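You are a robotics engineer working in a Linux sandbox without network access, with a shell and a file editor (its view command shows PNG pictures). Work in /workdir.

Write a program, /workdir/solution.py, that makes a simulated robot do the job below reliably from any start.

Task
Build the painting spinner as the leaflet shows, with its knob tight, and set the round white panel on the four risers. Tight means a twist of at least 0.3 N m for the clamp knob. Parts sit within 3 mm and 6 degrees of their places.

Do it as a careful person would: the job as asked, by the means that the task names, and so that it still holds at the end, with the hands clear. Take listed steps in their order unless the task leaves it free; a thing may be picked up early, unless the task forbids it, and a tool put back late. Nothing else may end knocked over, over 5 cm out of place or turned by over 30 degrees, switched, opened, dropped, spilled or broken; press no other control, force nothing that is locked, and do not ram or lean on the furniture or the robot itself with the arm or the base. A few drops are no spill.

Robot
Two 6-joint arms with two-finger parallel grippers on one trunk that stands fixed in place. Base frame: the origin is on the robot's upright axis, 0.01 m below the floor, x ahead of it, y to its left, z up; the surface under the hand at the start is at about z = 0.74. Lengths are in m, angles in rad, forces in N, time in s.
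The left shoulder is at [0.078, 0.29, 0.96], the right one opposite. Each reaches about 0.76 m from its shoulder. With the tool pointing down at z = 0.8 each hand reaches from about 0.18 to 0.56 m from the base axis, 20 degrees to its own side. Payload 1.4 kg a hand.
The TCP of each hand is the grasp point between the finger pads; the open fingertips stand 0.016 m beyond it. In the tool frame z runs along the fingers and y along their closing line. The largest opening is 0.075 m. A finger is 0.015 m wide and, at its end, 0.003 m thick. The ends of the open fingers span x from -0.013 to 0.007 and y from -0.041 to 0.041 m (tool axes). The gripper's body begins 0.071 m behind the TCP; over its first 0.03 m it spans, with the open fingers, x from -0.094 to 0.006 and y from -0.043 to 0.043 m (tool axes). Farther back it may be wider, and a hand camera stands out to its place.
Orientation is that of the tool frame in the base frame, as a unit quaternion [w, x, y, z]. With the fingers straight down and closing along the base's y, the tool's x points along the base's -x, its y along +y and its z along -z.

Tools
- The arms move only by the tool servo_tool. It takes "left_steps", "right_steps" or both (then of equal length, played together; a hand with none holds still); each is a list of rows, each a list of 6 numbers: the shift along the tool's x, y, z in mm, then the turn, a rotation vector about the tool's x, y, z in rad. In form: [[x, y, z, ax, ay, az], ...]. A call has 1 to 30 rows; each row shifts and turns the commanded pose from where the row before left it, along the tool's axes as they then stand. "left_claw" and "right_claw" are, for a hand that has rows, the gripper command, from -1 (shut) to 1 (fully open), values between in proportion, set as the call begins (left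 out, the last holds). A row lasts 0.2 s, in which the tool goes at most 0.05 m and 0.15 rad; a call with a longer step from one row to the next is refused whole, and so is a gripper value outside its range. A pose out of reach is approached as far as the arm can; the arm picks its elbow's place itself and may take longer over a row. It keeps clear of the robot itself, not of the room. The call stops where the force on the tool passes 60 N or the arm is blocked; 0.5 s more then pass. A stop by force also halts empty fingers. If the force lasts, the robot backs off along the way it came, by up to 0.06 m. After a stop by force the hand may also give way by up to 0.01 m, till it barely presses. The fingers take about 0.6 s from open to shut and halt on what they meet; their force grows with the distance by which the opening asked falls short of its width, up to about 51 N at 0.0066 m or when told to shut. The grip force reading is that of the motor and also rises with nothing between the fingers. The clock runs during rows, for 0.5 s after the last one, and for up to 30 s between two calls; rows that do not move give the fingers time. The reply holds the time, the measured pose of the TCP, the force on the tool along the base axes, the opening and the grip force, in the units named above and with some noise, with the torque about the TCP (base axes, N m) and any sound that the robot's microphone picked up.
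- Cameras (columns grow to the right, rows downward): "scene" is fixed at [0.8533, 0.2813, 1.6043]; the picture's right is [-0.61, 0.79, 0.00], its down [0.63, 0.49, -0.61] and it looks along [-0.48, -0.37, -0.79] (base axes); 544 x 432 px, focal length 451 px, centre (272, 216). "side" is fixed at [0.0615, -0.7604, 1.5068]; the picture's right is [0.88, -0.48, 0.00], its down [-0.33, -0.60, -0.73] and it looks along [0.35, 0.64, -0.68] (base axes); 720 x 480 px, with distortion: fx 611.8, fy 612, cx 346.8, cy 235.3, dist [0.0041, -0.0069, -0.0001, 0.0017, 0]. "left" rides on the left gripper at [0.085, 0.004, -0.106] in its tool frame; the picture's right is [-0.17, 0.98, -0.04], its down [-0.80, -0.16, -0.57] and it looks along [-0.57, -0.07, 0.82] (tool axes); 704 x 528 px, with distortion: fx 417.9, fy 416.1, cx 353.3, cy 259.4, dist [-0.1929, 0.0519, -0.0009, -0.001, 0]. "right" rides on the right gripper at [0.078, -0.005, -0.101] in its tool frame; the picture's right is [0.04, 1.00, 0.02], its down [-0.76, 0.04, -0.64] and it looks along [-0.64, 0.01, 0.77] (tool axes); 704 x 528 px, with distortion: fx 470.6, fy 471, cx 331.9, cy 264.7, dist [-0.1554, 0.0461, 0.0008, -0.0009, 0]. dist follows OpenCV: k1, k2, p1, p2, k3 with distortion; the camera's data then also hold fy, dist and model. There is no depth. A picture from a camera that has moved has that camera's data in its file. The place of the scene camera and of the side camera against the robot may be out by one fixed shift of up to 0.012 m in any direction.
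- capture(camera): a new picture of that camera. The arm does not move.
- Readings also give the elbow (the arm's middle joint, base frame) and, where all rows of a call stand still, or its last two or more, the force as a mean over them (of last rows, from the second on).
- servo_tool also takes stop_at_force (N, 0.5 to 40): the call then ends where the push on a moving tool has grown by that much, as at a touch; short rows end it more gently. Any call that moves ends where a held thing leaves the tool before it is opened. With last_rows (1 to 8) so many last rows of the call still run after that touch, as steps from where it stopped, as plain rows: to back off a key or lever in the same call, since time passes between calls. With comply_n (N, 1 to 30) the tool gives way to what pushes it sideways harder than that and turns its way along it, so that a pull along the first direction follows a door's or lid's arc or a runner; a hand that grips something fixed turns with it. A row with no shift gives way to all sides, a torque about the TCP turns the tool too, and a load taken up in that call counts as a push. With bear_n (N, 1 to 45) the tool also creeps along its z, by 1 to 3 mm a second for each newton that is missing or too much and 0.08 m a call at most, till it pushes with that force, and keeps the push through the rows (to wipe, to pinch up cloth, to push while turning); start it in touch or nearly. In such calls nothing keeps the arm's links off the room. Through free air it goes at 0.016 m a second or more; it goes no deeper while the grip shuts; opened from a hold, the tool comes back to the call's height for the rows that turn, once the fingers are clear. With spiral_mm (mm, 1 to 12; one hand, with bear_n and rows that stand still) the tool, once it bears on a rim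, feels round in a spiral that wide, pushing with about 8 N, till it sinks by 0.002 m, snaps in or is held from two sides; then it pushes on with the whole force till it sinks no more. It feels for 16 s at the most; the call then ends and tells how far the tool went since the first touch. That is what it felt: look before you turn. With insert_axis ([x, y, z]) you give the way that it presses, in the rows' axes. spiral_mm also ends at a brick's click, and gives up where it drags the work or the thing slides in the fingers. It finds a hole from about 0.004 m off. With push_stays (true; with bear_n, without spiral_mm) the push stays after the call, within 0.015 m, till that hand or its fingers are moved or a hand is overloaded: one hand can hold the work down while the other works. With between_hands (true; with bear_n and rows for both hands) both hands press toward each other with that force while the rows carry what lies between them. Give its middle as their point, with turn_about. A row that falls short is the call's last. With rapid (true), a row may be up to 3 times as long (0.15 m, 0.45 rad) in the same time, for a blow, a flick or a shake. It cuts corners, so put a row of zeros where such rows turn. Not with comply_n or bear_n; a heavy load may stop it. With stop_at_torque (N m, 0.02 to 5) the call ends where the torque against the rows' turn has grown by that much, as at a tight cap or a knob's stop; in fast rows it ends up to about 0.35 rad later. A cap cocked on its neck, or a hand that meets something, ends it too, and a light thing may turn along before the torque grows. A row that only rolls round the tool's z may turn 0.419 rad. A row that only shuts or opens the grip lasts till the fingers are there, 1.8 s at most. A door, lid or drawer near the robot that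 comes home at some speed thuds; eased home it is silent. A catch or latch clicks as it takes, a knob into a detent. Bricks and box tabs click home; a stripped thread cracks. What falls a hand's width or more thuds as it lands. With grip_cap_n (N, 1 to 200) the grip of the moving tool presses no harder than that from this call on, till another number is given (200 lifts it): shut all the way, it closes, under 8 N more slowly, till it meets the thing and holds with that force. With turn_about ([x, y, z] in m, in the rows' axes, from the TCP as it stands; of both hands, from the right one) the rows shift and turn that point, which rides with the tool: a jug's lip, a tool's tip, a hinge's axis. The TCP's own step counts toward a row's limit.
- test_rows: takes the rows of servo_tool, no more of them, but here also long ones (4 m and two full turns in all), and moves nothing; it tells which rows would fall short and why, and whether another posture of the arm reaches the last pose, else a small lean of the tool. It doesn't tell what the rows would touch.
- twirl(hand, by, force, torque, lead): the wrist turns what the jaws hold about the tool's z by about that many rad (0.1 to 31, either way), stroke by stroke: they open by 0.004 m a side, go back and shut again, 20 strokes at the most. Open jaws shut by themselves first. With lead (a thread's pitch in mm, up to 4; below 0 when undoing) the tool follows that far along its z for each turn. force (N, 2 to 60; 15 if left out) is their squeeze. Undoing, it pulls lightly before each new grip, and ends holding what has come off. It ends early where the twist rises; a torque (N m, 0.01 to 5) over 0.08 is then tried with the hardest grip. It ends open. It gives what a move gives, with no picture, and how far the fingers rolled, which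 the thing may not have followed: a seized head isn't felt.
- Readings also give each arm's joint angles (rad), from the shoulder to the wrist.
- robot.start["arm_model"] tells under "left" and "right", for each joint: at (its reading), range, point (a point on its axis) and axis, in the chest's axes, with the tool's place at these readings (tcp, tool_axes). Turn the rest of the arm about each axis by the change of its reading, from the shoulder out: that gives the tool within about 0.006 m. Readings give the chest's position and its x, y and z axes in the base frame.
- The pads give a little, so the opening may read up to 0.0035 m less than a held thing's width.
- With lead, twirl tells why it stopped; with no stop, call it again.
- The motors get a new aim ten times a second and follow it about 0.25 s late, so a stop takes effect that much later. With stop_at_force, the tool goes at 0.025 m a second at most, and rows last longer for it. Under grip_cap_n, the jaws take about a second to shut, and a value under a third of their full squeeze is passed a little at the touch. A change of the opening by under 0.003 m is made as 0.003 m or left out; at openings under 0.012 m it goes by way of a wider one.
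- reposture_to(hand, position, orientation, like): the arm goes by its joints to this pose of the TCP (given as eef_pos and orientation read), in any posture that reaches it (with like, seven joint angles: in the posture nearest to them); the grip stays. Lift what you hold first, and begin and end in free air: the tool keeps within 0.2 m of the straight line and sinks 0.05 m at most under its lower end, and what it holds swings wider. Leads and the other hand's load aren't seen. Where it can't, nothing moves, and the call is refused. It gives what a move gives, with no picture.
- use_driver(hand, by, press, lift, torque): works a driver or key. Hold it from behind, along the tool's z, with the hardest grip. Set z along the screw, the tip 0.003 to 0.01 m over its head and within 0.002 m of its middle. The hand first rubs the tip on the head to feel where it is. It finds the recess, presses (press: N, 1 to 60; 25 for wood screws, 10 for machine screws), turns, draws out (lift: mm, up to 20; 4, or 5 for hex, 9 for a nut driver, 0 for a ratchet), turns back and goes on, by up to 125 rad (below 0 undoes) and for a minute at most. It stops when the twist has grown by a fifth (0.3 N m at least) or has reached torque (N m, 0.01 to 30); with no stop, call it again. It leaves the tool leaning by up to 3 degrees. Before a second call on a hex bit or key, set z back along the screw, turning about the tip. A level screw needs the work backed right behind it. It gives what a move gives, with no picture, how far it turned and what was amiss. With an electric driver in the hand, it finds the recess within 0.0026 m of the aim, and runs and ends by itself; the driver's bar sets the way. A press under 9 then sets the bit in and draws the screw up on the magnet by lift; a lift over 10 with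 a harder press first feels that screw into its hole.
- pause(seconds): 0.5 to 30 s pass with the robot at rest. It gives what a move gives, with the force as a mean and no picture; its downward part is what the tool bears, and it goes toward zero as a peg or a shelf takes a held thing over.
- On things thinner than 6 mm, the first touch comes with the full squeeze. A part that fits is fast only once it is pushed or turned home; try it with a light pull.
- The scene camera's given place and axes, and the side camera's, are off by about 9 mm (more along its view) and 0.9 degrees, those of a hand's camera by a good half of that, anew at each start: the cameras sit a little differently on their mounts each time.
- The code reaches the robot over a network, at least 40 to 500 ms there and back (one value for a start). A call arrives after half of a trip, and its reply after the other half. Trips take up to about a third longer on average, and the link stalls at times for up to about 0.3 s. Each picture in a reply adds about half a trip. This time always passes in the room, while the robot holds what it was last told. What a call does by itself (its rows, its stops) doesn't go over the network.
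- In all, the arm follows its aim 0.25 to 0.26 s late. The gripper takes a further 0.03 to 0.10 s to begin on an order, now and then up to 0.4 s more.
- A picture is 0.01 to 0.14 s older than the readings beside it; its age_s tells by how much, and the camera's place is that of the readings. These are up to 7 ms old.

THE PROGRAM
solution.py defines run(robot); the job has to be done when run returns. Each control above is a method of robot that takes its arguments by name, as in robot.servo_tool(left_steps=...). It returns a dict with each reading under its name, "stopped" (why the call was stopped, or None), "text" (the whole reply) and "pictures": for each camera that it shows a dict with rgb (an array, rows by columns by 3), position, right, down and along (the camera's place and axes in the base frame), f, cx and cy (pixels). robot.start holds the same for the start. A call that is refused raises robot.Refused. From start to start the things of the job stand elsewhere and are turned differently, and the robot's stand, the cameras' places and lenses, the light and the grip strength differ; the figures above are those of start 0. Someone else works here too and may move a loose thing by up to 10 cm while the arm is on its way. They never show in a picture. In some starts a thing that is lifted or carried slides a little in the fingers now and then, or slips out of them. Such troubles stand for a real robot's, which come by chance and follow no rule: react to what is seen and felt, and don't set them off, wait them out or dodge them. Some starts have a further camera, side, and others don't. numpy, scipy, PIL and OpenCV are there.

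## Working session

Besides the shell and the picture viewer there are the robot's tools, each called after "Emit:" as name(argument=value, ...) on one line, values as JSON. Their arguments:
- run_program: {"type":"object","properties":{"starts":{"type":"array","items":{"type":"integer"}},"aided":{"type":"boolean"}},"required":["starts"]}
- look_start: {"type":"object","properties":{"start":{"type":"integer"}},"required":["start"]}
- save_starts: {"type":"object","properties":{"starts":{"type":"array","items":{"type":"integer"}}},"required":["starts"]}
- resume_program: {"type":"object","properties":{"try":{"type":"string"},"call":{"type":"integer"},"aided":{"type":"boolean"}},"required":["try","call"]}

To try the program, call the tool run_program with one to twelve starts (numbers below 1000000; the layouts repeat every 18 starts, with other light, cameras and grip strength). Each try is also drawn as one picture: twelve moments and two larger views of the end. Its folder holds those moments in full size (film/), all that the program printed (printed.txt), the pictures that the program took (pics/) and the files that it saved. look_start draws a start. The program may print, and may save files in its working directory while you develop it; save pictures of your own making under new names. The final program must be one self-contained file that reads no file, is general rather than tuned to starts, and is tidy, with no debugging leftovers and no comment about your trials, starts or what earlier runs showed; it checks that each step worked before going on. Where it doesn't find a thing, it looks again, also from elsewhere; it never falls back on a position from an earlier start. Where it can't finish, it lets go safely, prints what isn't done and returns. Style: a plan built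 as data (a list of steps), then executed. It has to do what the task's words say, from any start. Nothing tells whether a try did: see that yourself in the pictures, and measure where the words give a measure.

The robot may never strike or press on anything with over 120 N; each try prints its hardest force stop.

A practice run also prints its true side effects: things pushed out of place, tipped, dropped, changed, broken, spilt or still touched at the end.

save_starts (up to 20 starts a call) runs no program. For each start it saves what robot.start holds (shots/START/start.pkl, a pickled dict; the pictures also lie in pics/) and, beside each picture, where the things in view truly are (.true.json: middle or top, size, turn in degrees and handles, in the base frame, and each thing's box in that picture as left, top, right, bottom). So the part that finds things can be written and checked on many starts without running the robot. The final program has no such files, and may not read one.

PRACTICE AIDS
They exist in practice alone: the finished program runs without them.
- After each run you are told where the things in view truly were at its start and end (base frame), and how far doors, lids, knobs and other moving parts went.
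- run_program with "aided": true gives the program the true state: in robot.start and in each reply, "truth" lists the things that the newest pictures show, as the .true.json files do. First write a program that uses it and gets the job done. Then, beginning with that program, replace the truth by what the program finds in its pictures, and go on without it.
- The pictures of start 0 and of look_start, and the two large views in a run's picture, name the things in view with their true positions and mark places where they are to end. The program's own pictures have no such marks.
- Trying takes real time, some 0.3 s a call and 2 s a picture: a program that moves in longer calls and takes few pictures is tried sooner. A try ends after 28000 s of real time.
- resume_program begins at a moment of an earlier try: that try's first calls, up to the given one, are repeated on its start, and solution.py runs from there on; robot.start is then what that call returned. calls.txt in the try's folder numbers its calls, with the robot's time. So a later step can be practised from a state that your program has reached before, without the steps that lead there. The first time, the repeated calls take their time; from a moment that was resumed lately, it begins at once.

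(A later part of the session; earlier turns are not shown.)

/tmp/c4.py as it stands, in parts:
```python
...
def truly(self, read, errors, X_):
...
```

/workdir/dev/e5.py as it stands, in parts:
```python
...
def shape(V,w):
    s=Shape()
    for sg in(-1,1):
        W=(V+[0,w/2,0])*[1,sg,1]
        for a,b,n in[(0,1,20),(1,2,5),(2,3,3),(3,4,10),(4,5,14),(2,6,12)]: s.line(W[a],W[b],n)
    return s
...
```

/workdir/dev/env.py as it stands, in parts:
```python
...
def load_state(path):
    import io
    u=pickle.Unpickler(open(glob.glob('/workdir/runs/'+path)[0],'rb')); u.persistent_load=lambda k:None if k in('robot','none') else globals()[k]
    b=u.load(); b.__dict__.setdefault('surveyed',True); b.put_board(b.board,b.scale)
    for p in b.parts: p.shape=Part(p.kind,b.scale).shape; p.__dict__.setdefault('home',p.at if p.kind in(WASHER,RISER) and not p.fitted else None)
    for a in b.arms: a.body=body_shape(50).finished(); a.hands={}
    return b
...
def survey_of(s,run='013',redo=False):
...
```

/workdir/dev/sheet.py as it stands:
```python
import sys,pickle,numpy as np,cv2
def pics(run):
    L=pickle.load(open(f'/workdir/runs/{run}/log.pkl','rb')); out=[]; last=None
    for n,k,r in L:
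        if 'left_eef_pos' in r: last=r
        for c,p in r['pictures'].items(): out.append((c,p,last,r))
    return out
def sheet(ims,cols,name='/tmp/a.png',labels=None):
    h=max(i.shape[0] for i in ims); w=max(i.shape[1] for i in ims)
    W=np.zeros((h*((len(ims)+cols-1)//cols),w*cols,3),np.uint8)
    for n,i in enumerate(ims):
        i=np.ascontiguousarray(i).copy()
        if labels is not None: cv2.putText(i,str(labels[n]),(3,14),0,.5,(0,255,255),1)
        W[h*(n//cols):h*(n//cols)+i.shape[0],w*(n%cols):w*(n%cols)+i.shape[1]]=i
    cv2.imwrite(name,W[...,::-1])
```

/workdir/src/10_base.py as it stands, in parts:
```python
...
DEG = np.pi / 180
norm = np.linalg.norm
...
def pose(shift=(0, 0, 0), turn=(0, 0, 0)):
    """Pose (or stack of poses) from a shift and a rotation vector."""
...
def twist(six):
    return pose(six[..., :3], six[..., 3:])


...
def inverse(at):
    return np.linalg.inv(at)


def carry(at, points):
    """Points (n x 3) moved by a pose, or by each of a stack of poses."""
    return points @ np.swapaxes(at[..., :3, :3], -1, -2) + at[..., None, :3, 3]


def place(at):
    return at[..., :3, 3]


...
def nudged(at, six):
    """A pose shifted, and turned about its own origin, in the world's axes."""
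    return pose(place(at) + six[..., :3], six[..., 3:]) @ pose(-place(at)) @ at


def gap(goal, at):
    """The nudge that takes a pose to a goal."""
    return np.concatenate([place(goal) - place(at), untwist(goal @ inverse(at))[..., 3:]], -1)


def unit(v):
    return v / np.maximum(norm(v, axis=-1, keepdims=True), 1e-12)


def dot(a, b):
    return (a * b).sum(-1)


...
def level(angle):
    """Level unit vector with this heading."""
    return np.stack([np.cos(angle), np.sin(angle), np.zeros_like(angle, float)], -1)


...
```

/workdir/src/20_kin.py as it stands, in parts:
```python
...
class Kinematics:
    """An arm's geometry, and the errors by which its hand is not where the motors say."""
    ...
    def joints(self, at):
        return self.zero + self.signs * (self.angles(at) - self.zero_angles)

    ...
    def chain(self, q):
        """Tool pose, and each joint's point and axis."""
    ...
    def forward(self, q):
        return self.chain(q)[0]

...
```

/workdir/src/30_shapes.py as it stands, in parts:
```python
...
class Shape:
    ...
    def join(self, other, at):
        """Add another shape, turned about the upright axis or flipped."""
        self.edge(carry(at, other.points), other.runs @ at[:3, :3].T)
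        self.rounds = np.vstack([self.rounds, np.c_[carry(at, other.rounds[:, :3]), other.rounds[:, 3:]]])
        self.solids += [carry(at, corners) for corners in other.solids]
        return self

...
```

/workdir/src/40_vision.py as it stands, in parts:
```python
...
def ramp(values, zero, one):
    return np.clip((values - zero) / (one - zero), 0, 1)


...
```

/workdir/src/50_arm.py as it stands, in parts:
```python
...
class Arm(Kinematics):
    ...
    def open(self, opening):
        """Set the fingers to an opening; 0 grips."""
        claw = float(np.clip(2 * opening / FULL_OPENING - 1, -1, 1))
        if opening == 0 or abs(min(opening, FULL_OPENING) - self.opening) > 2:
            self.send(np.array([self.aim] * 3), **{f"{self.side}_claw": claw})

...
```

Emit:
resume_program(try="045_start220", call=83, aided=true)

```text
start 220: the program ran to its end; ended at 311 s after 77 calls; force stops 0; side effects: spinner collar is still touched; picture: runs/046_start220/film.png
truly, at the start (base frame, m): spacer collar middle [0.616, 0.225, 0.744], turned -126.0 degrees; ball bearing middle [0.546, 0.163, 0.742], turned 19.0 degrees; drip shield middle [0.508, 0.282, 0.741], turned 157.0 degrees; spinner hub middle [0.584, 0.303, 0.766], turned 95.0 degrees; wide washer middle [0.49, 0.188, 0.751], turned 93.0 degrees; spinner arm middle [0.524, 0.045, 0.743], turned 175.0 degrees; spinner arm middle [0.507, 0.112, 0.743], turned -172.0 degrees; panel riser middle [0.406, -0.224, 0.765], turned 45.0 degrees; panel riser middle [0.46, -0.224, 0.765], turned 54.0 degrees; panel riser middle [0.513, -0.225, 0.765], turned -102.0 degrees; panel riser middle [0.567, -0.226, 0.765], turned 2.0 degrees; round painting panel middle [0.543, -0.363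, 0.795], turned -65.0 degrees; clamp knob middle [0.705, 0.191, 0.728], turned -146.0 degrees; spinner foot middle [0.525, -0.084, 0.779], turned -91.0 degrees; spinner work board middle [0.515, -0.084, 0.755], turned -91.0 degrees
truly, at the end (base frame, m): spacer collar middle [0.543, 0.3, 0.869], turned -170.0 degrees; ball bearing middle [0.546, 0.163, 0.742], turned 19.0 degrees; drip shield middle [0.508, 0.282, 0.741], turned 157.0 degrees; spinner hub middle [0.633, 0.252, 0.766], turned 95.0 degrees; wide washer middle [0.49, 0.188, 0.751], turned 93.0 degrees; spinner arm middle [0.524, 0.045, 0.743], turned 175.0 degrees; spinner arm middle [0.507, 0.112, 0.743], turned -172.0 degrees; panel riser middle [0.406, -0.224, 0.765], turned 45.0 degrees; panel riser middle [0.46, -0.224, 0.765], turned 54.0 degrees; panel riser middle [0.513, -0.225, 0.765], turned -102.0 degrees; panel riser middle [0.567, -0.226, 0.765], turned 2.0 degrees; round painting panel middle [0.543, -0.363, 0.795], turned -65.0 degrees; clamp knob middle [0.705, 0.191, 0.728], turned -146.0 degrees; spinner foot middle [0.525, -0.084, 0.779], turned -91.0 degrees; spinner work board middle [0.515, -0.084, 0.755], turned -91.0 degrees
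[{'name': 'spacer collar', 'centre': [0.395, 0.3, 0.86], 'size': [0.027, 0.027, 0.016], 'yaw': -170.0, 'tilt': 16, 'foot_top_z': [0.847, 0.872]}]
```

```bash
cd /workdir && cat > /tmp/c7.py <<'EOF'
exec(open('/workdir/dev/env.py').read())
b=load_state('045_start220/states/43.pkl'); k=b.arms[1]
for key,read,T,F,M in pickle.load(open('/workdir/runs/046_start220/field.pkl','rb')):
    if not T: print(key,'none'); continue
    d=np.array(T[0]['centre'])*1e3-place(read); h=key[0]*DEG
    q=k.joints(read); tool,pts,ax=k.chain(q); tau=dot(ax,np.cross((place(tool)-pts)/1000,F)+M)
    print(key,(q/DEG).round().astype(int).tolist(),'rad %.1f tan %.1f z %.1f'%(d@level(h),d@level(h+np.pi/2),d[2]),'tool',(d@read[:3,:3]).round(1),T[0]['yaw']-key[0]-key[3],T[0]['tilt'],'%.2f'%tau[0])
EOF
python /tmp/c7.py
```

```text
(0, 330, 880, 0, 20) [0, 8, 119, 33, 90, 0] rad 5.7 tan -0.2 z -21.2 tool [ 1.9 -0.3 21.9] -170.0 16 0.13
(0, 380, 880, 0, 20) [0, 18, 106, 35, 90, 0] rad 5.4 tan 0.2 z -21.0 tool [ 2.3  0.2 21.6] -170.0 16 0.11
(0, 430, 880, 0, 20) [0, 28, 91, 40, 90, 0] rad 4.7 tan 0.4 z -21.4 tool [ 3.1  0.4 21.7] -170.0 16 -0.28
(0, 480, 880, 0, 20) [0, 40, 73, 47, 90, 0] rad 4.5 tan 0.4 z -21.2 tool [ 3.2  0.4 21.4] -170.0 16 0.17
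(0, 530, 880, 0, 20) [0, 55, 45, 59, 90, 0] rad -6.5 tan -11.5 z -24.8 tool [ 14.8 -11.5  21. ] -171.0 17 0.06
(0, 480, 880, 0, 20) [0, 40, 73, 47, 90, 0] rad 4.5 tan 0.0 z -22.2 tool [ 3.2 -0.  22.4] -170.0 17 -0.41
(0, 430, 880, 0, 20) [0, 29, 91, 40, 90, 0] rad 5.2 tan 0.0 z -22.2 tool [ 2.6 -0.  22.6] -170.0 17 0.37
(0, 380, 880, 0, 20) [0, 18, 106, 36, 90, 0] rad 4.6 tan 1.0 z -22.1 tool [ 3.1  1.  22.4] -170.0 17 0.14
(0, 330, 880, 0, 20) [0, 8, 119, 33, 90, 0] rad 5.4 tan 0.1 z -22.0 tool [ 2.4  0.  22.5] -170.0 17 0.19
(10, 480, 890, 0, 20) [-10, 40, 71, 49, 90, 0] rad 4.0 tan -4.7 z -22.0 tool [ 4.  -4.7 22. ] -170.0 16 0.35
(20, 480, 890, 0, 20) [-20, 40, 71, 49, 90, 0] rad 2.6 tan -8.0 z -24.0 tool [ 5.8 -8.  23.4] -170.0 17 -0.26
(30, 480, 890, 0, 20) [-30, 39, 72, 49, 90, 0] rad 0.8 tan -11.6 z -25.0 tool [  7.8 -11.6  23.8] -170.0 17 -0.36
(20, 480, 890, 0, 20) [-20, 40, 71, 49, 90, 0] rad 3.7 tan -6.0 z -23.1 tool [ 4.7 -6.  22.9] -169.0 16 0.27
(10, 480, 890, 0, 20) [-10, 40, 71, 49, 90, 0] rad 4.3 tan -3.0 z -22.4 tool [ 3.7 -3.  22.5] -169.0 16 -0.32
(0, 480, 890, 0, 20) [0, 39, 71, 49, 90, 0] rad 4.3 tan 1.7 z -22.0 tool [ 3.5  1.7 22.1] -169.0 16 -0.05
(-10, 480, 890, 0, 20) [10, 40, 71, 50, 90, 0] rad 3.5 tan 4.7 z -21.9 tool [ 4.1  4.7 21.8] -169.0 17 -0.07
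(-20, 480, 890, 0, 20) [20, 40, 71, 49, 90, 0] rad 3.4 tan 8.4 z -21.3 tool [ 4.   8.3 21.2] 191.0 17 0.12
(-30, 480, 890, 0, 20) [30, 40, 70, 50, 90, 0] rad 1.2 tan 12.3 z -22.1 tool [ 6.4 12.2 21.2] 191.0 16 0.11
(-20, 480, 890, 0, 20) [20, 39, 72, 49, 90, 0] rad 2.9 tan 8.5 z -21.8 tool [ 4.9  8.3 21.5] 190.0 17 -0.32
(-10, 480, 890, 0, 20) [10, 39, 72, 49, 90, 0] rad 3.5 tan 3.8 z -22.3 tool [ 4.4  3.7 22.2] -170.0 17 0.01
(0, 480, 890, 0, 20) [0, 40, 71, 49, 90, 0] rad 3.9 tan 0.5 z -22.5 tool [ 4.1  0.4 22.5] -170.0 17 -0.12
(0, 480, 890, 30, 0) [-2, 64, 27, 81, 90, 27] rad -13.6 tan -20.5 z -22.7 tool [ 24.5 -10.   20.5] -173.0 29 0.52
(0, 480, 890, 60, 0) [-4, 61, 33, 81, 90, 55] rad -15.3 tan -17.6 z -23.8 tool [24.1  5.5 22.3] -171.0 32 0.05
(0, 480, 890, 30, 0) [-2, 64, 28, 81, 90, 27] rad -14.6 tan -18.4 z -23.8 tool [24.3 -7.6 21.7] -172.0 30 0.23
(0, 480, 890, 0, 0) [0, 65, 26, 82, 90, 0] rad -14.9 tan -19.4 z -24.9 tool [ 17.9 -19.6  22.7] -171.0 30 -0.36
(0, 480, 890, -30, 0) [2, 65, 25, 82, 90, -28] rad -14.5 tan -21.3 z -24.6 tool [  4.9 -27.4  22.2] 190.0 29 -0.02
(0, 480, 890, -60, 0) [5, 61, 33, 81, 90, -56] rad -13.3 tan -18.1 z -23.8 tool [ -8.1 -22.2  22.7] 189.0 32 0.24
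(0, 480, 890, -30, 0) [3, 65, 27, 82, 90, -29] rad -14.2 tan -22.8 z -24.7 tool [  2.8 -28.4  22.8] 188.0 30 -0.21
(0, 480, 890, 0, 0) [0, 65, 27, 82, 90, -1] rad -14.2 tan -21.2 z -23.2 tool [ 16.6 -21.6  21.2] -172.0 30 0.19
(0, 480, 890, 0, 20) [0, 39, 73, 48, 90, -1] rad 4.0 tan -0.6 z -23.2 tool [ 4.4 -0.7 23.1] -171.0 16 0.04
(0, 480, 890, 0, 40) [0, 23, 104, 12, 90, -1] rad 11.8 tan -0.7 z -26.3 tool [ 8.1 -0.7 27.7] -171.0 4 -0.11
(0, 480, 890, 0, 60) [0, 18, 127, -25, 89, -1] rad 20.2 tan 0.6 z -28.5 tool [14.9  0.7 31.6] -170.0 24 -0.42
(0, 480, 890, 0, 40) [0, 23, 105, 11, 90, -1] rad 12.4 tan 0.3 z -25.9 tool [ 8.   0.3 27.6] -170.0 5 0.23
(0, 480, 890, 0, 0) [0, 64, 28, 81, 90, -1] rad -14.1 tan -18.3 z -22.5 tool [ 16.5 -18.5  20.6] -171.0 30 -0.12
(0, 480, 940, 0, 20) [0, 38, 63, 58, 90, -1] rad 4.1 tan -1.9 z -23.0 tool [ 4.3 -1.9 23. ] -170.0 16 -0.03
(0, 480, 990, 0, 20) [0, 40, 49, 70, 90, 0] rad -0.8 tan -5.7 z -23.7 tool [ 9.3 -5.8 21.8] -171.0 16 -0.19
(0, 480, 890, 0, 20) [0, 39, 73, 48, 90, -1] rad 4.2 tan 0.3 z -22.5 tool [ 4.1  0.3 22.5] -170.0 16 0.56
```

```bash
cd /workdir && cat > /tmp/c8.py <<'EOF'
exec(open('/workdir/dev/env.py').read())
from scipy.optimize import least_squares
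b=load_state('045_start220/states/43.pkl'); k=b.arms[1]
D=[x for x in pickle.load(open('/workdir/runs/046_start220/field.pkl','rb')) if x[2]]
R=np.array([x[1] for x in D]); P=np.array([x[2][0]['centre'] for x in D])*1e3
_,_,T,_=survey_of(220,'045') if 0 else (0,0,0,0)
own=[s[1:] for s in b.sightings if s[0] is k]; read,seen,root=map(np.array,zip(*own))
def model(read,e,cap,mode):
    base=pose(k.root)@twist(e[12:18])@pose(-k.root); e2=e.copy(); e2[12:18]=0
    q=k.joints(read)
    def Jac(q):
        tool,pts,ax=k.chain(q); return tool,np.concatenate([np.cross(ax,place(tool)[:,None]-pts),ax],-1).transpose(0,2,1)
    u=q.copy()
    for _ in range(12):
        tool,J=Jac(u); g=gap(inverse(base)@tool,tool)
        if mode[0]=='lin': dq=np.linalg.solve(J,g[...,None])[...,0]
        else: dq=k.joints(inverse(base)@tool)-u
        n=np.abs(dq).max(1) if mode[1]=='max' else norm(dq,axis=1)
        u=.5*u+.5*(q-dq*np.minimum(1,cap/n)[:,None])
    return k.truly(k.forward(u),e2),np.minimum(1,cap/n)
sizes=Arm.ERROR_SIZE*3; sizes[15:18]=3*DEG
for mode in product(('lin','ik'),('max','l2')):
    def f(v):
        e=v[:24]*sizes; cap=.15+.05*v[24]
        t=model(R,e,cap,mode)[0]; p=carry(t,v[25:28][None]*20)[:,0]
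        W=pose(place(b.board))@twist(v[28:34]*[10,10,10,.0001,.0001,.02])@pose(-place(b.board))
        shown=model(read,e,cap,mode)[0]@k.lens@pose(seen[:,:3]*b.scale,seen[:,3:])
        return np.r_[((p-P)/.5).ravel(),np.einsum('ni,nij->nj',gap(W@b.board,shown),root).ravel(),v]
    v=np.r_[k.errors/sizes,np.zeros(10)]; v[12]=1; v[27]=1; v[17]=1; v[0]=1
    o=least_squares(f,v,max_nfev=40); m=f(o.x); n=len(P)*3
    print(mode,'field rms %.2f'%(m[:n].std()*.5),'sight',norm(m[n:-34].reshape(-1,6),axis=1).round(1),'cap %.3f'%(.15+.05*o.x[24]))
    e=o.x[:24]*sizes; print('   ',(e[:6]/DEG).round(1),e[12:15].round(1),(e[15:18]/DEG).round(1),model(R,e,.15+.05*o.x[24],mode)[1][[3,4,21,22,34,35]])
EOF
OMP_NUM_THREADS=1 timeout 550 python /tmp/c8.py
```

```text
('lin', 'max') field rms 0.93 sight [1.6 4.3 3.5 2.6 1.  1.2 2.4 4.6 1.9] cap 0.116
    [ 2.6  1.8 -2.7  5.  -0.5 -0.9] [17.9  5.3 -6.7] [-0.2 -1.7  2.5] [0.95 0.45 0.12 0.23 0.88 0.66]
('lin', 'l2') field rms 1.22 sight [4.5 9.2 8.8 4.8 4.  3.8 5.7 4.6 1.1] cap 0.081
    [ 2.9  4.4 -1.9  6.4 -0.4 -0.8] [12.3  7.2 -9.8] [-0.3 -1.9  2.8] [0.84 0.49 0.17 0.27 0.85 0.79]
('ik', 'max') field rms 0.76 sight [1.2 3.6 2.2 3.1 1.3 1.7 1.7 3.1 1.4] cap 0.145
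    [ 3.7  0.4 -1.8  4.9 -0.2 -0.9] [20.7  2.  -5.5] [-0.2 -1.6  3.6] [1.   0.59 0.33 0.41 0.97 0.77]
('ik', 'l2') field rms 0.75 sight [1.2 3.7 2.1 3.1 1.3 1.5 1.8 3.1 1.4] cap 0.177
    [ 3.7  0.4 -1.7  5.  -0.2 -0.9] [20.7  2.2 -5.9] [-0.2 -1.6  3.6] [1.   0.6  0.34 0.42 0.97 0.78]
```

```bash
cd /workdir && cat > dev/t_cal2.py <<'EOF'
exec(open('/workdir/dev/env.py').read())
DATA='/tmp/sightings.pkl'
def collect():
    out={}
    for d in sorted(glob.glob('/workdir/runs/0[34]*/states')):
        r=d.split('/')[-2]
        if int(r[:3])<33: continue
        fs=[int(os.path.basename(f)[:-4]) for f in glob.glob(d+'/*.pkl')]
        if not fs or max(fs)<300: continue
        try: b=load_state(f'{r}/states/{max(fs)}.pkl')
        except Exception as e: continue
        out[r]=(b.board,b.scale,[({k:v for k,v in a.__dict__.items() if isinstance(v,(np.ndarray,tuple,str))},[s[1:] for s in b.sightings if s[0] is a]) for a in b.arms])
    pickle.dump(out,open(DATA,'wb'))
if not os.path.exists(DATA): collect()
RUNS=pickle.load(open(DATA,'rb'))
def arm_of(d):
    k=Kinematics.__new__(Kinematics); k.__dict__.update(d); return k
def solve(k,own,board,scale,fn,sizes,v=None,rounds=6):
    read,seen,root=map(np.array,zip(*own)); v=np.zeros(len(sizes)) if v is None else v
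    for r in range(rounds+1):
        tr=(v+np.vstack([0*v,1e-3*np.eye(len(v))]))[:,None]*sizes
        m=np.einsum('tni,nij->tnj',gap(board,fn(k,read,tr)@k.lens@pose(seen[:,:3]*scale,seen[:,3:])),root); raw=dot(m[0],m[0])
        if r==rounds: break
        if r: m/=np.sqrt(1+raw/25)[:,None]
        m=m.reshape(len(tr),-1); S=(m[1:]-m[0])/1e-3; H=S@S.T+np.eye(len(v)); v=v-np.linalg.solve(H,S@m[0]+v)
    return v,raw,(25*np.log1p(raw/25)).sum()+v@v+(np.linalg.slogdet(H)[1] if rounds else 0)
def plain(k,read,e): return k.truly(read,e)
def faded(cap):
    def fn(k,read,e):
        q=k.joints(read); _,pts,_=k.chain(q); bend=k.signs[2]*(q[...,2]-k.zero[2])+k.zero_angles[2]
        along=unit(pts[...,3,:]-pts[...,1,:])
        dd=np.abs(dot(e[...,12:15]+np.cross(e[...,15:18],pts[...,3,:]-k.root),along))
        s=np.minimum(1,cap*258*np.sin(bend/2)/(dd+1e-6))[...,None]
        e2=np.broadcast_to(e[...,:24],s.shape[:-1]+(24,)).copy(); e2[...,12:18]*=s; e2[...,:1]+=(1-s)*e[...,24:25]
        return k.truly(read,e2)
    return fn
def ramped(a,b_):
    def fn(k,read,e):
        q=k.joints(read); bend=k.signs[2]*(q[...,2]-k.zero[2])+k.zero_angles[2]; s=ramp(bend,a*DEG,b_*DEG)[...,None]
        e2=e[...,:24]+0*s; e2[...,:1]+=s*e[...,24:25]; e2[...,12:13]+=s*e[...,25:26]
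        return k.truly(read,e2)
    return fn
if __name__=='__main__':
    S0=Arm.ERROR_SIZE; tot=0
    for r,(board,scale,arms) in RUNS.items():
        if int(r[:3])<43 and int(r[9:])%18!=4: continue
        line=f'{r} L{int(r[9:])%18:2d}'
        for d,own in arms:
            k=arm_of(d); v,raw,c=solve(k,own,board,scale,plain,S0,k.errors/S0,3)
            cs=[solve(k,own,board,scale,faded(cap),np.r_[S0,2*DEG],np.r_[v,0],4)[2] for cap in (.1,.13)]+[solve(k,own,board,scale,ramped(70,20),np.r_[S0,1*DEG,5],np.r_[v,0,0],4)[2]]
            line+=f' | {len(own):3d} {c:5.0f} '+' '.join('%+5.0f'%(x-c) for x in cs)+' '+str((v*S0)[12:15].round().astype(int))
        print(line,flush=True)
EOF
OMP_NUM_THREADS=1 timeout 570 python dev/t_cal2.py
```

```text
033_start166 L 4 |  85   542    +0    +0   -28 [-6 -2 11] |  77  1325    -6    -6  -166 [ 3 -1  1]
036_start166 L 4 |  40   238    +0    +0    -8 [-6 -2 11] |  47   926    -4    -4  -173 [ 4 -1 -3]
043_start192 L12 |  65   349    +0    +0    +7 [ 2 -4  1] |  59   287    -0    -0    +3 [-2  3  2]
043_start195 L15 |  64   311    -0    -0    +8 [5 0 0] |  45   210    -0    -0    +8 [-5  0  3]
043_start196 L16 |  78   350    +0    +0    +6 [-2 -2  2] |  42   194    -0    -0    +4 [5 2 0]
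043_start202 L 4 |  70   360    +1    -0    +2 [-10   1   8] |  57   536   -49   -32   -33 [6 2 4]
043_start203 L 5 |  78   382    +0    +0    +7 [-5 -1  5] |  60   323    -0    -0    +9 [4 4 1]
043_start204 L 6 |  85   384    -0    -0    +2 [-5  1  3] |  49   217    +0    +0    +9 [ 5 -2  1]
043_start205 L 7 |  70   370    +0    +0    +4 [-4 -1  2] |  50   265    -0    -0    -4 [4 2 3]
043_start206 L 8 |  74   386    +0    +0    +7 [ 4 -1  2] |  57   233    -0    -0    +1 [-4  1  3]
043_start207 L 9 |  81   372    +0    +0    +7 [10  1  0] |  54   291   -49    +0    -7 [-11  -1   4]
043_start209 L11 |  64   315    +0    +0   +10 [ 5 -1  2] |  51   239    +0    +0    +8 [-5  0  5]
043_start210 L12 | 116   490   +18    +6    -3 [ 1 -5 -4] |  60   327    +0    +0    +9 [-1  3  2]
043_start214 L16 |  68   341    +0    +0    +3 [-2 -3  1] |  41   210    -0    -0    +3 [4 3 0]
044_start210 L12 |  76   362    +0    +0    +9 [ 3 -4 -1] |  71   353    -0    -0   +10 [-1  3  2]
045_start216 L 0 |  78   347    +0    +0    +7 [ 0 -1  2] |  54   236    +0    +0    +2 [0 1 2]
045_start217 L 1 |  63   317    -0    -0    +8 [3 1 2] |  53   224    -0    -0    +8 [-3 -1  2]
045_start218 L 2 |  75   373    -0    -0    +4 [1 2 2] |  58   265    -0    -0    +2 [1 0 5]
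045_start219 L 3 |  60   322    -0    -0    +4 [7 2 0] |  50   229    -0    -0    +7 [-7 -1  2]
045_start220 L 4 |  86   355    +0    +0    +8 [-6 -2  9] | 104  2529    -2    -2  -760 [ 3 -5 -8]
045_start221 L 5 |  72   444    -0    -0    +8 [-4 -3  4] |  51   271    +0    +0    +8 [4 3 2]
045_start222 L 6 |  69   314    -0    -0    -8 [-5  1  4] |  46   210    -0    -0    +8 [ 5 -1  3]
045_start224 L 8 |  70   377    +0    +0    +4 [ 3 -1  0] |  59   354    -0    -0    +6 [-3  2  2]
045_start225 L 9 |  71   326    -1    -0    +7 [10  1 -3] |  47   242   -29   -29    +2 [-10   0   1]
045_start228 L12 |  81   327    -0    -0    +9 [ 1 -4  0] | 125   457    +0    +0    -7 [-2  3  4]
045_start230 L14 |  64   322    -0    -0    +7 [6 1 1] |  57   263    -0    -0    +9 [-5  0  3]
045_start232 L16 |  70   362    +0    +0    -0 [-3 -3  1] |  40   211    -0    -0    +7 [5 3 1]
```

```bash
cd /workdir && cat > /tmp/c9.py <<'EOF'
__name__='x'
exec(open('/workdir/dev/t_cal2.py').read())
D=[x for x in pickle.load(open('/workdir/runs/046_start220/field.pkl','rb')) if x[2]]
R=np.array([x[1] for x in D]); P=np.array([x[2][0]['centre'] for x in D])*1e3
def knots(ks,z=False):
    ks=np.array(ks)*DEG; n=len(ks)-1
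    def fn(k,read,e):
        q=k.joints(read); bend=k.signs[2]*(q[...,2]-k.zero[2])+k.zero_angles[2]; s=ramp(bend[...,None],ks[:-1],ks[1:])
        e2=e[...,:24]+0*s[...,:1]; e2[...,0]+=dot(s,e[...,24:24+n]); e2[...,12]+=dot(s,e[...,24+n:24+2*n])
        return k.truly(read,e2)
    return fn,n
def joint(b,fn,sizes,rounds=8,board=True):
    cnt=len(sizes); S=np.r_[sizes,sizes,b.BOARD_DOUBT]; v=np.zeros(len(S))
    for r in range(rounds):
        tr=(v+np.vstack([0*v,1e-3*np.eye(len(v))]))[:,None]*S; B=nudged(b.board,tr[...,-7:-1]); sc=b.scale+tr[...,-1:]; m=[]
        for i,k in enumerate(b.arms):
            read,seen,root=map(np.array,zip(*[s[1:] for s in b.sightings if s[0] is k]))
            m.append(np.einsum('tni,nij->tnj',gap(B,fn(k,read,tr[...,i*cnt:(i+1)*cnt])@k.lens@pose(seen[:,:3]*sc,seen[:,3:])),root))
        m=np.concatenate(m,1); raw=dot(m[0],m[0])
        if r: m/=np.sqrt(1+raw/25)[:,None]
        m=m.reshape(len(tr),-1); J=(m[1:]-m[0])/1e-3; H=J@J.T+np.eye(len(v)); v=v-np.linalg.solve(H,J@m[0]+v)
    return v*S,raw,(25*np.log1p(raw/25)).sum()+v@v+np.linalg.slogdet(H)[1]
S0=Arm.ERROR_SIZE; S1=S0.copy(); S1[15:17]=1*DEG; S1[12:15]=12
variants=[('plain',plain,S0),('plainW',plain,S1)]
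for ks,y,x in(((70,20),2,10),((65,50,35,20),.8,4),((65,50,35,20),.4,2)):
    fn,n=knots(ks); variants+=[(f'{ks} {y}',fn,np.r_[S0,[y*DEG]*n,[x]*n]),(f'{ks} {y} W',fn,np.r_[S1,[y*DEG]*n,[x]*n])]
variants+=[('fade',faded(.13),np.r_[S1,2*DEG])]
if __name__=='x' and len(sys.argv)>1:
  for r in sys.argv[1:]:
    b=load_state(r+'/states/4[23].pkl'); print(r)
    for name,fn,S in variants:
        e,raw,c=joint(b,fn,S); cnt=len(S); line='  %-26s %4.0f'%(name,c)+' '+str(np.sqrt(raw[-9:]).round().astype(int))+str((place(b.board)+e[-7:-4]).round())
        if '220' in r:
            t=fn(b.arms[1],R,e[cnt:2*cnt]); A=np.concatenate([t[:,:3,:3],np.broadcast_to(np.eye(3),(len(t),3,3)),np.cross(Z,place(t))[...,None]],2).reshape(-1,7); y=(P-place(t)).ravel()
            res=(y-A@np.linalg.lstsq(A,y,rcond=None)[0]).reshape(-1,3); line+=' field rms %.1f max %.1f'%(res.std(),norm(res,axis=1).max())
        print(line,flush=True)
EOF
OMP_NUM_THREADS=1 timeout 570 python /tmp/c9.py 045_start220 043_start202 045_start225 045_start221
```

```text
045_start220
  plain                       425 [ 5  9 17  6  3  2  4  9  3][519. -77. 743.] field rms 5.3 max 17.1
  plainW                      426 [ 5  9 17  5  3  2  4  9  3][519. -79. 744.] field rms 5.2 max 17.0
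  (70, 20) 2                  280 [1 2 2 2 2 3 2 4 1][518. -78. 743.] field rms 3.4 max 11.2
  (70, 20) 2 W                280 [1 1 2 2 2 3 2 4 0][517. -81. 743.] field rms 3.4 max 11.1
  (65, 50, 35, 20) 0.8        282 [1 1 3 2 1 2 2 2 1][518. -78. 742.] field rms 2.6 max 8.0
  (65, 50, 35, 20) 0.8 W      284 [1 1 3 2 1 2 2 2 1][517. -80. 742.] field rms 2.6 max 8.0
  (65, 50, 35, 20) 0.4        278 [1 2 2 2 1 2 2 3 1][518. -78. 742.] field rms 2.9 max 9.4
  (65, 50, 35, 20) 0.4 W      279 [1 1 2 2 1 2 2 3 1][517. -81. 743.] field rms 2.9 max 9.4
  fade                        426 [ 5  9 17  5  3  2  4  9  3][519. -79. 744.] field rms 5.2 max 17.1
043_start202
  plain                       406 [ 2  3  5  2  7 13  2 17  3][517. -77. 741.]
  plainW                      408 [ 2  4  4  2  7 14  2 17  3][516. -80. 741.]
  (70, 20) 2                  286 [1 4 1 2 2 2 2 3 1][519. -78. 741.]
  (70, 20) 2 W                287 [2 4 1 2 2 2 1 3 1][519. -81. 742.]
  (65, 50, 35, 20) 0.8        294 [1 3 1 2 2 3 2 2 1][519. -77. 741.]
  (65, 50, 35, 20) 0.8 W      295 [1 3 1 2 2 3 1 1 1][518. -80. 741.]
  (65, 50, 35, 20) 0.4        289 [1 3 1 2 2 2 2 2 1][519. -78. 741.]
  (65, 50, 35, 20) 0.4 W      290 [1 3 1 2 2 2 2 2 1][519. -80. 742.]
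  fade                        256 [1 1 1 1 2 2 2 2 1][518. -85. 743.]
045_start225
  plain                       251 [5 1 2 2 2 1 1 1 1][ 507. -167.  749.]
  plainW                      253 [5 1 2 2 2 1 1 1 1][ 509. -164.  749.]
  (70, 20) 2                  256 [3 1 3 1 1 2 1 1 1][ 508. -168.  750.]
  (70, 20) 2 W                257 [3 1 3 1 1 2 1 1 1][ 510. -165.  750.]
  (65, 50, 35, 20) 0.8        249 [1 1 1 1 1 1 1 1 1][ 508. -168.  751.]
  (65, 50, 35, 20) 0.8 W      250 [1 1 1 1 1 1 1 1 1][ 510. -165.  751.]
  (65, 50, 35, 20) 0.4        243 [2 1 1 2 1 1 1 1 1][ 508. -168.  750.]
  (65, 50, 35, 20) 0.4 W      245 [2 1 1 1 1 1 1 1 1][ 510. -165.  750.]
  fade                        238 [1 1 1 1 2 1 1 1 1][ 510. -165.  749.]
045_start221
  plain                       251 [2 2 2 1 2 2 1 1 1][543. -47. 747.]
  plainW                      253 [2 2 2 2 2 2 1 1 1][543. -48. 747.]
  (70, 20) 2                  267 [2 2 2 1 2 2 1 1 1][544. -47. 747.]
  (70, 20) 2 W                270 [2 2 2 1 2 2 1 1 1][544. -48. 747.]
  (65, 50, 35, 20) 0.8        276 [2 2 2 1 1 2 1 1 1][544. -47. 747.]
  (65, 50, 35, 20) 0.8 W      278 [2 2 2 1 1 2 1 1 1][544. -48. 747.]
  (65, 50, 35, 20) 0.4        264 [2 2 2 1 1 2 1 1 1][544. -47. 747.]
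  (65, 50, 35, 20) 0.4 W      267 [2 2 2 1 1 2 1 1 1][544. -48. 747.]
  fade                        253 [2 2 2 2 2 2 1 1 1][543. -48. 747.]
```

```bash
cd /workdir && cat > /tmp/c10.py <<'EOF'
import sys; A_=sys.argv[1:]; sys.argv=sys.argv[:1]
exec(open('/tmp/c9.py').read())
def soft(cap,p,off=0):
    def fn(k,read,e):
        q=k.joints(read); _,pts,_=k.chain(q); bend=k.signs[2]*(q[...,2]-k.zero[2])+k.zero_angles[2]
        along=unit(pts[...,3,:]-pts[...,1,:])
        dd=dot(e[...,12:15],along)
        x=np.abs(dd)/(cap*258*np.sin((bend-off*np.tanh(dd/3)).clip(.05)/2)); s=((1+x**p)**(-1/p))[...,None]
        e2=np.broadcast_to(e[...,:24],s.shape[:-1]+(24,)).copy(); e2[...,12:18]*=s; e2[...,:1]+=(1-s)*e[...,24:25]
        return k.truly(read,e2)
    return fn
variants=[(f'soft {c} {p} {o}',soft(c,p,o),np.r_[S1,3*DEG]) for c,p,o in((.13,4,0),(.1,4,0),(.08,4,0),(.13,8,.07),(.1,8,.07),(.13,4,.15),(.13,3,.07))]
for r in A_:
    b=load_state(r+'/states/4[23].pkl'); print(r)
    for name,fn,S in variants:
        e,raw,c=joint(b,fn,S,14); cnt=len(S); line='  %-20s %4.0f'%(name,c)+' '+str(np.sqrt(raw[-9:]).round().astype(int))+str((place(b.board)+e[-7:-4]).round())+str(e[cnt+12:cnt+15].round())+' %.1f'%(e[cnt+24]/DEG)
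        if '220' in r:
            t=fn(b.arms[1],R,e[cnt:2*cnt]); A=np.concatenate([t[:,:3,:3],np.broadcast_to(np.eye(3),(len(t),3,3)),np.cross(Z,place(t))[...,None]],2).reshape(-1,7); y=(P-place(t)).ravel()
            res=(y-A@np.linalg.lstsq(A,y,rcond=None)[0]).reshape(-1,3); line+=' field rms %.1f max %.1f'%(res.std(),norm(res,axis=1).max())
        print(line,flush=True)
EOF
OMP_NUM_THREADS=1 timeout 570 python /tmp/c10.py 045_start220 043_start202 045_start225; grep -h -o "fo([^)]*)" runs/043_start202/trace.txt runs/045_start225/trace.txt | uniq | head -4
```

```text
045_start220
  soft 0.13 4 0         264 [1 2 1 2 1 2 2 2 1][521. -87. 744.][17.  1. -6.] 4.1 field rms 1.4 max 4.4
  soft 0.1 4 0          282 [1 3 3 2 2 2 2 5 1][521. -85. 743.][14. -0. -8.] 3.8 field rms 1.4 max 4.0
  soft 0.08 4 0         344 [ 1  6  6  1  2  3  4 10  1][521. -83. 742.][12. -1. -8.] 3.0 field rms 1.8 max 4.9
  soft 0.13 8 0.07      260 [1 2 1 1 1 2 2 1 1][520. -88. 739.][18.  1. -8.] 3.1 field rms 1.2 max 4.1
  soft 0.1 8 0.07       262 [1 2 1 1 1 2 2 1 1][520. -86. 741.][15.  1. -8.] 3.1 field rms 1.2 max 3.9
  soft 0.13 4 0.15      258 [1 2 1 1 1 2 2 1 1][521. -86. 740.][16.  1. -9.] 3.1 field rms 1.4 max 4.9
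  soft 0.13 3 0.07      264 [1 2 1 2 2 2 2 2 1][521. -85. 744.][15.  1. -6.] 3.8 field rms 1.5 max 4.6
043_start202
  soft 0.13 4 0         250 [1 1 1 1 2 2 2 2 1][519. -82. 743.][17.  5.  2.] 3.2
  soft 0.1 4 0          252 [1 1 1 1 2 2 1 1 1][519. -80. 744.][14.  4.  1.] 3.2
  soft 0.08 4 0         255 [1 1 1 1 2 2 1 1 1][519. -78. 744.][11.  3.  0.] 3.2
  soft 0.13 8 0.07      251 [1 1 1 1 2 2 1 2 1][517. -83. 743.][16.  4.  2.] 2.7
  soft 0.1 8 0.07       251 [1 1 1 1 2 2 1 2 1][517. -81. 743.][13.  3.  0.] 2.7
  soft 0.13 4 0.15      248 [1 1 1 1 2 2 2 2 1][522. -75. 744.][15.  6.  2.] 2.2
  soft 0.13 3 0.07      250 [1 1 1 2 2 2 2 1 1][520. -80. 743.][15.  5.  1.] 2.9
045_start225
  soft 0.13 4 0         244 [2 2 1 1 2 2 1 1 1][ 509. -165.  752.][-10.   2.   1.] -1.4
  soft 0.1 4 0          247 [2 2 1 1 1 2 1 1 1][ 507. -167.  752.][-8.  1.  2.] -1.4
  soft 0.08 4 0         250 [2 2 1 1 1 2 1 1 1][ 506. -169.  753.][-7.  1.  3.] -1.6
  soft 0.13 8 0.07      242 [1 1 1 1 2 1 1 1 1][ 510. -163.  750.][-13.   2.  -1.] -1.3
  soft 0.1 8 0.07       245 [1 1 1 1 2 1 1 1 1][ 508. -166.  750.][-10.   1.  -0.] -1.2
  soft 0.13 4 0.15      245 [2 2 1 1 2 2 1 1 1][ 507. -164.  752.][-13.   3.   1.] -1.6
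  soft 0.13 3 0.07      246 [2 2 2 1 2 2 1 1 1][ 507. -166.  752.][-10.   2.   2.] -1.6
fo(525 -84 779 y-91 t0)
fo(526 -84 779 y-91 t0)
fo(505 -165 793 y-87 t0)
```

```bash
cd /workdir && cat > /tmp/c11.py <<'EOF'
import sys; B_=sys.argv[1:]; sys.argv=sys.argv[:1]
exec(open('/tmp/c10.py').read())
S2=S0.copy(); S2[12:15]=10; S2[15:17]=.6*DEG
variants=[('plain',plain,S0)]+[(f'soft {c} {p} {o}',soft(c,p,o),np.r_[S2,2*DEG]) for c,p,o in((.13,4,0),(.13,6,0),(.12,8,.07))]
tot=np.zeros((len(variants),2))
for r in [r for r in RUNS if int(r[:3])>=43 or r=='033_start166'][int(B_[0])::2]:
    try: b=load_state(r+'/states/4[1234].pkl')
    except Exception: continue
    line=f'{r} L{int(r[9:])%18:2d}'; row=[]
    for name,fn,S in variants:
        e,raw,c=joint(b,fn,S,10); cnt=len(S); B=nudged(b.board,e[-7:-1]); sc=b.scale+e[-1]; pred=0
        for i,(d,own) in enumerate(RUNS[r][2]):
            k=b.arms[i]; read,seen,root=map(np.array,zip(*own)); m=np.einsum('ni,nij->nj',gap(B,fn(k,read,e[i*cnt:(i+1)*cnt])@k.lens@pose(seen[:,:3]*sc,seen[:,3:])),root); pred+=(25*np.log1p(dot(m,m)/25)).sum()
        row.append((c,pred))
    row=np.array(row); row[1:]-=row[0]; tot+=row
    print(line,row.round().astype(int).tolist(),e[12:15].round(),e[cnt+12:cnt+15].round(),(e[[24,cnt+24]]/DEG).round(1),flush=True)
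print(tot.round().tolist())
EOF
(OMP_NUM_THREADS=1 timeout 570 python /tmp/c11.py 0 > /tmp/o0 2>&1 & OMP_NUM_THREADS=1 timeout 570 python /tmp/c11.py 1 > /tmp/o1 2>&1; wait); cat /tmp/o0 /tmp/o1
```

```text
033_start166 L 4 [[503, 2990], [-185, -1365], [-186, -1454], [-188, -1565]] [3. 1. 9.] [16.  2. -3.] [-0.7  2.4]
043_start202 L 4 [[406, 1636], [-159, -661], [-158, -719], [-158, -765]] [-11.   3.   6.] [15.  4.  2.] [0.7 2.6]
043_start204 L 6 [[235, 698], [6, 40], [5, 11], [5, 16]] [-5.  3. -3.] [ 9. -2. -4.] [-0.  -1.1]
043_start206 L 8 [[237, 706], [1, -9], [-3, 2], [-3, 2]] [ 4. -1. -0.] [-4.  1.  0.] [-0.  0.]
043_start209 L11 [[233, 765], [6, -1], [8, 6], [2, -4]] [ 2. -1. -2.] [-8. -1. -1.] [-0.3  0. ]
045_start216 L 0 [[225, 635], [-1, -9], [-1, -9], [-1, -9]] [-1. -1.  2.] [ 1.  1. -2.] [-0. -0.]
045_start220 L 4 [[425, 3778], [-162, -1856], [3, -28], [4, -29]] [-11.  -3.   9.] [  6.   1. -11.] [-0.6 -0. ]
045_start225 L 9 [[251, 509], [-10, -6], [-12, -2], [-11, 8]] [11.  3.  0.] [-12.   2.  -1.] [-1.5 -1.2]
[[2515.0, 11717.0], [-503.0, -3867.0], [-343.0, -2192.0], [-352.0, -2347.0]]
043_start192 L12 [[240, 611], [-1, -21], [-1, -21], [-1, -21]] [ 2. -4.  0.] [-2.  4. -0.] [0. 0.]
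043_start207 L 9 [[250, 747], [9, 18], [4, -23], [4, -22]] [ 4. -1. -2.] [-13.  -2.  -2.] [-0.7  0.2]
043_start210 L12 [[229, 963], [2, 131], [-2, -8], [-2, -7]] [ 1. -5.  0.] [-1.  5. -1.] [-0.  0.]
045_start221 L 5 [[251, 837], [12, 121], [1, -19], [0, -18]] [-3. -2. -1.] [4. 3. 1.] [-0.  0.]
045_start228 L12 [[246, 1073], [-2, -21], [-2, -22], [-2, -22]] [ 1. -4. -1.] [-1.  4.  1.] [0. 0.]
[[1216.0, 4230.0], [19.0, 228.0], [1.0, -93.0], [-0.0, -90.0]]
```

```bash
cd /workdir && cat dev/ed.py && grep -n "errors\|ERROR_SIZE" src/*.py dev/fake.py dev/harness.py | grep -v "^src/20_kin\|^src/60_bench"
```

```text
import re
def sub(f,a,b,n=1):
    f='/workdir/'+(f if '.' in f else 'src/'+f+'.py'); s=open(f).read(); assert s.count(a)>=1 and (n==0 or s.count(a)==n),(f,s.count(a),a[:70]); open(f,'w').write(s.replace(a,b))
def method(f,name,new):
    """replace a def (with its decorators) by new text"""
    f='/workdir/'+(f if '.' in f else 'src/'+f+'.py'); s=open(f).read()
    m=list(re.finditer(r'^( *)(@\w+\n\1)?def %s\('%name,s,re.M)); assert len(m)==1,(f,name,len(m)); m=m[0]; ind=len(m.group(1))
    e=re.compile(r'\n+(?= {0,%d}\S)'%ind).search(s,m.end()); end=e.start() if e else len(s.rstrip('\n'))
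    new=new.strip('\n')
    open(f,'w').write(s[:m.start()]+new+s[end:] if new else s[:m.start()].rstrip('\n')+s[end:])
src/50_arm.py:28:        self.trim = np.zeros(6)  # what the last picture showed beyond the known errors
```

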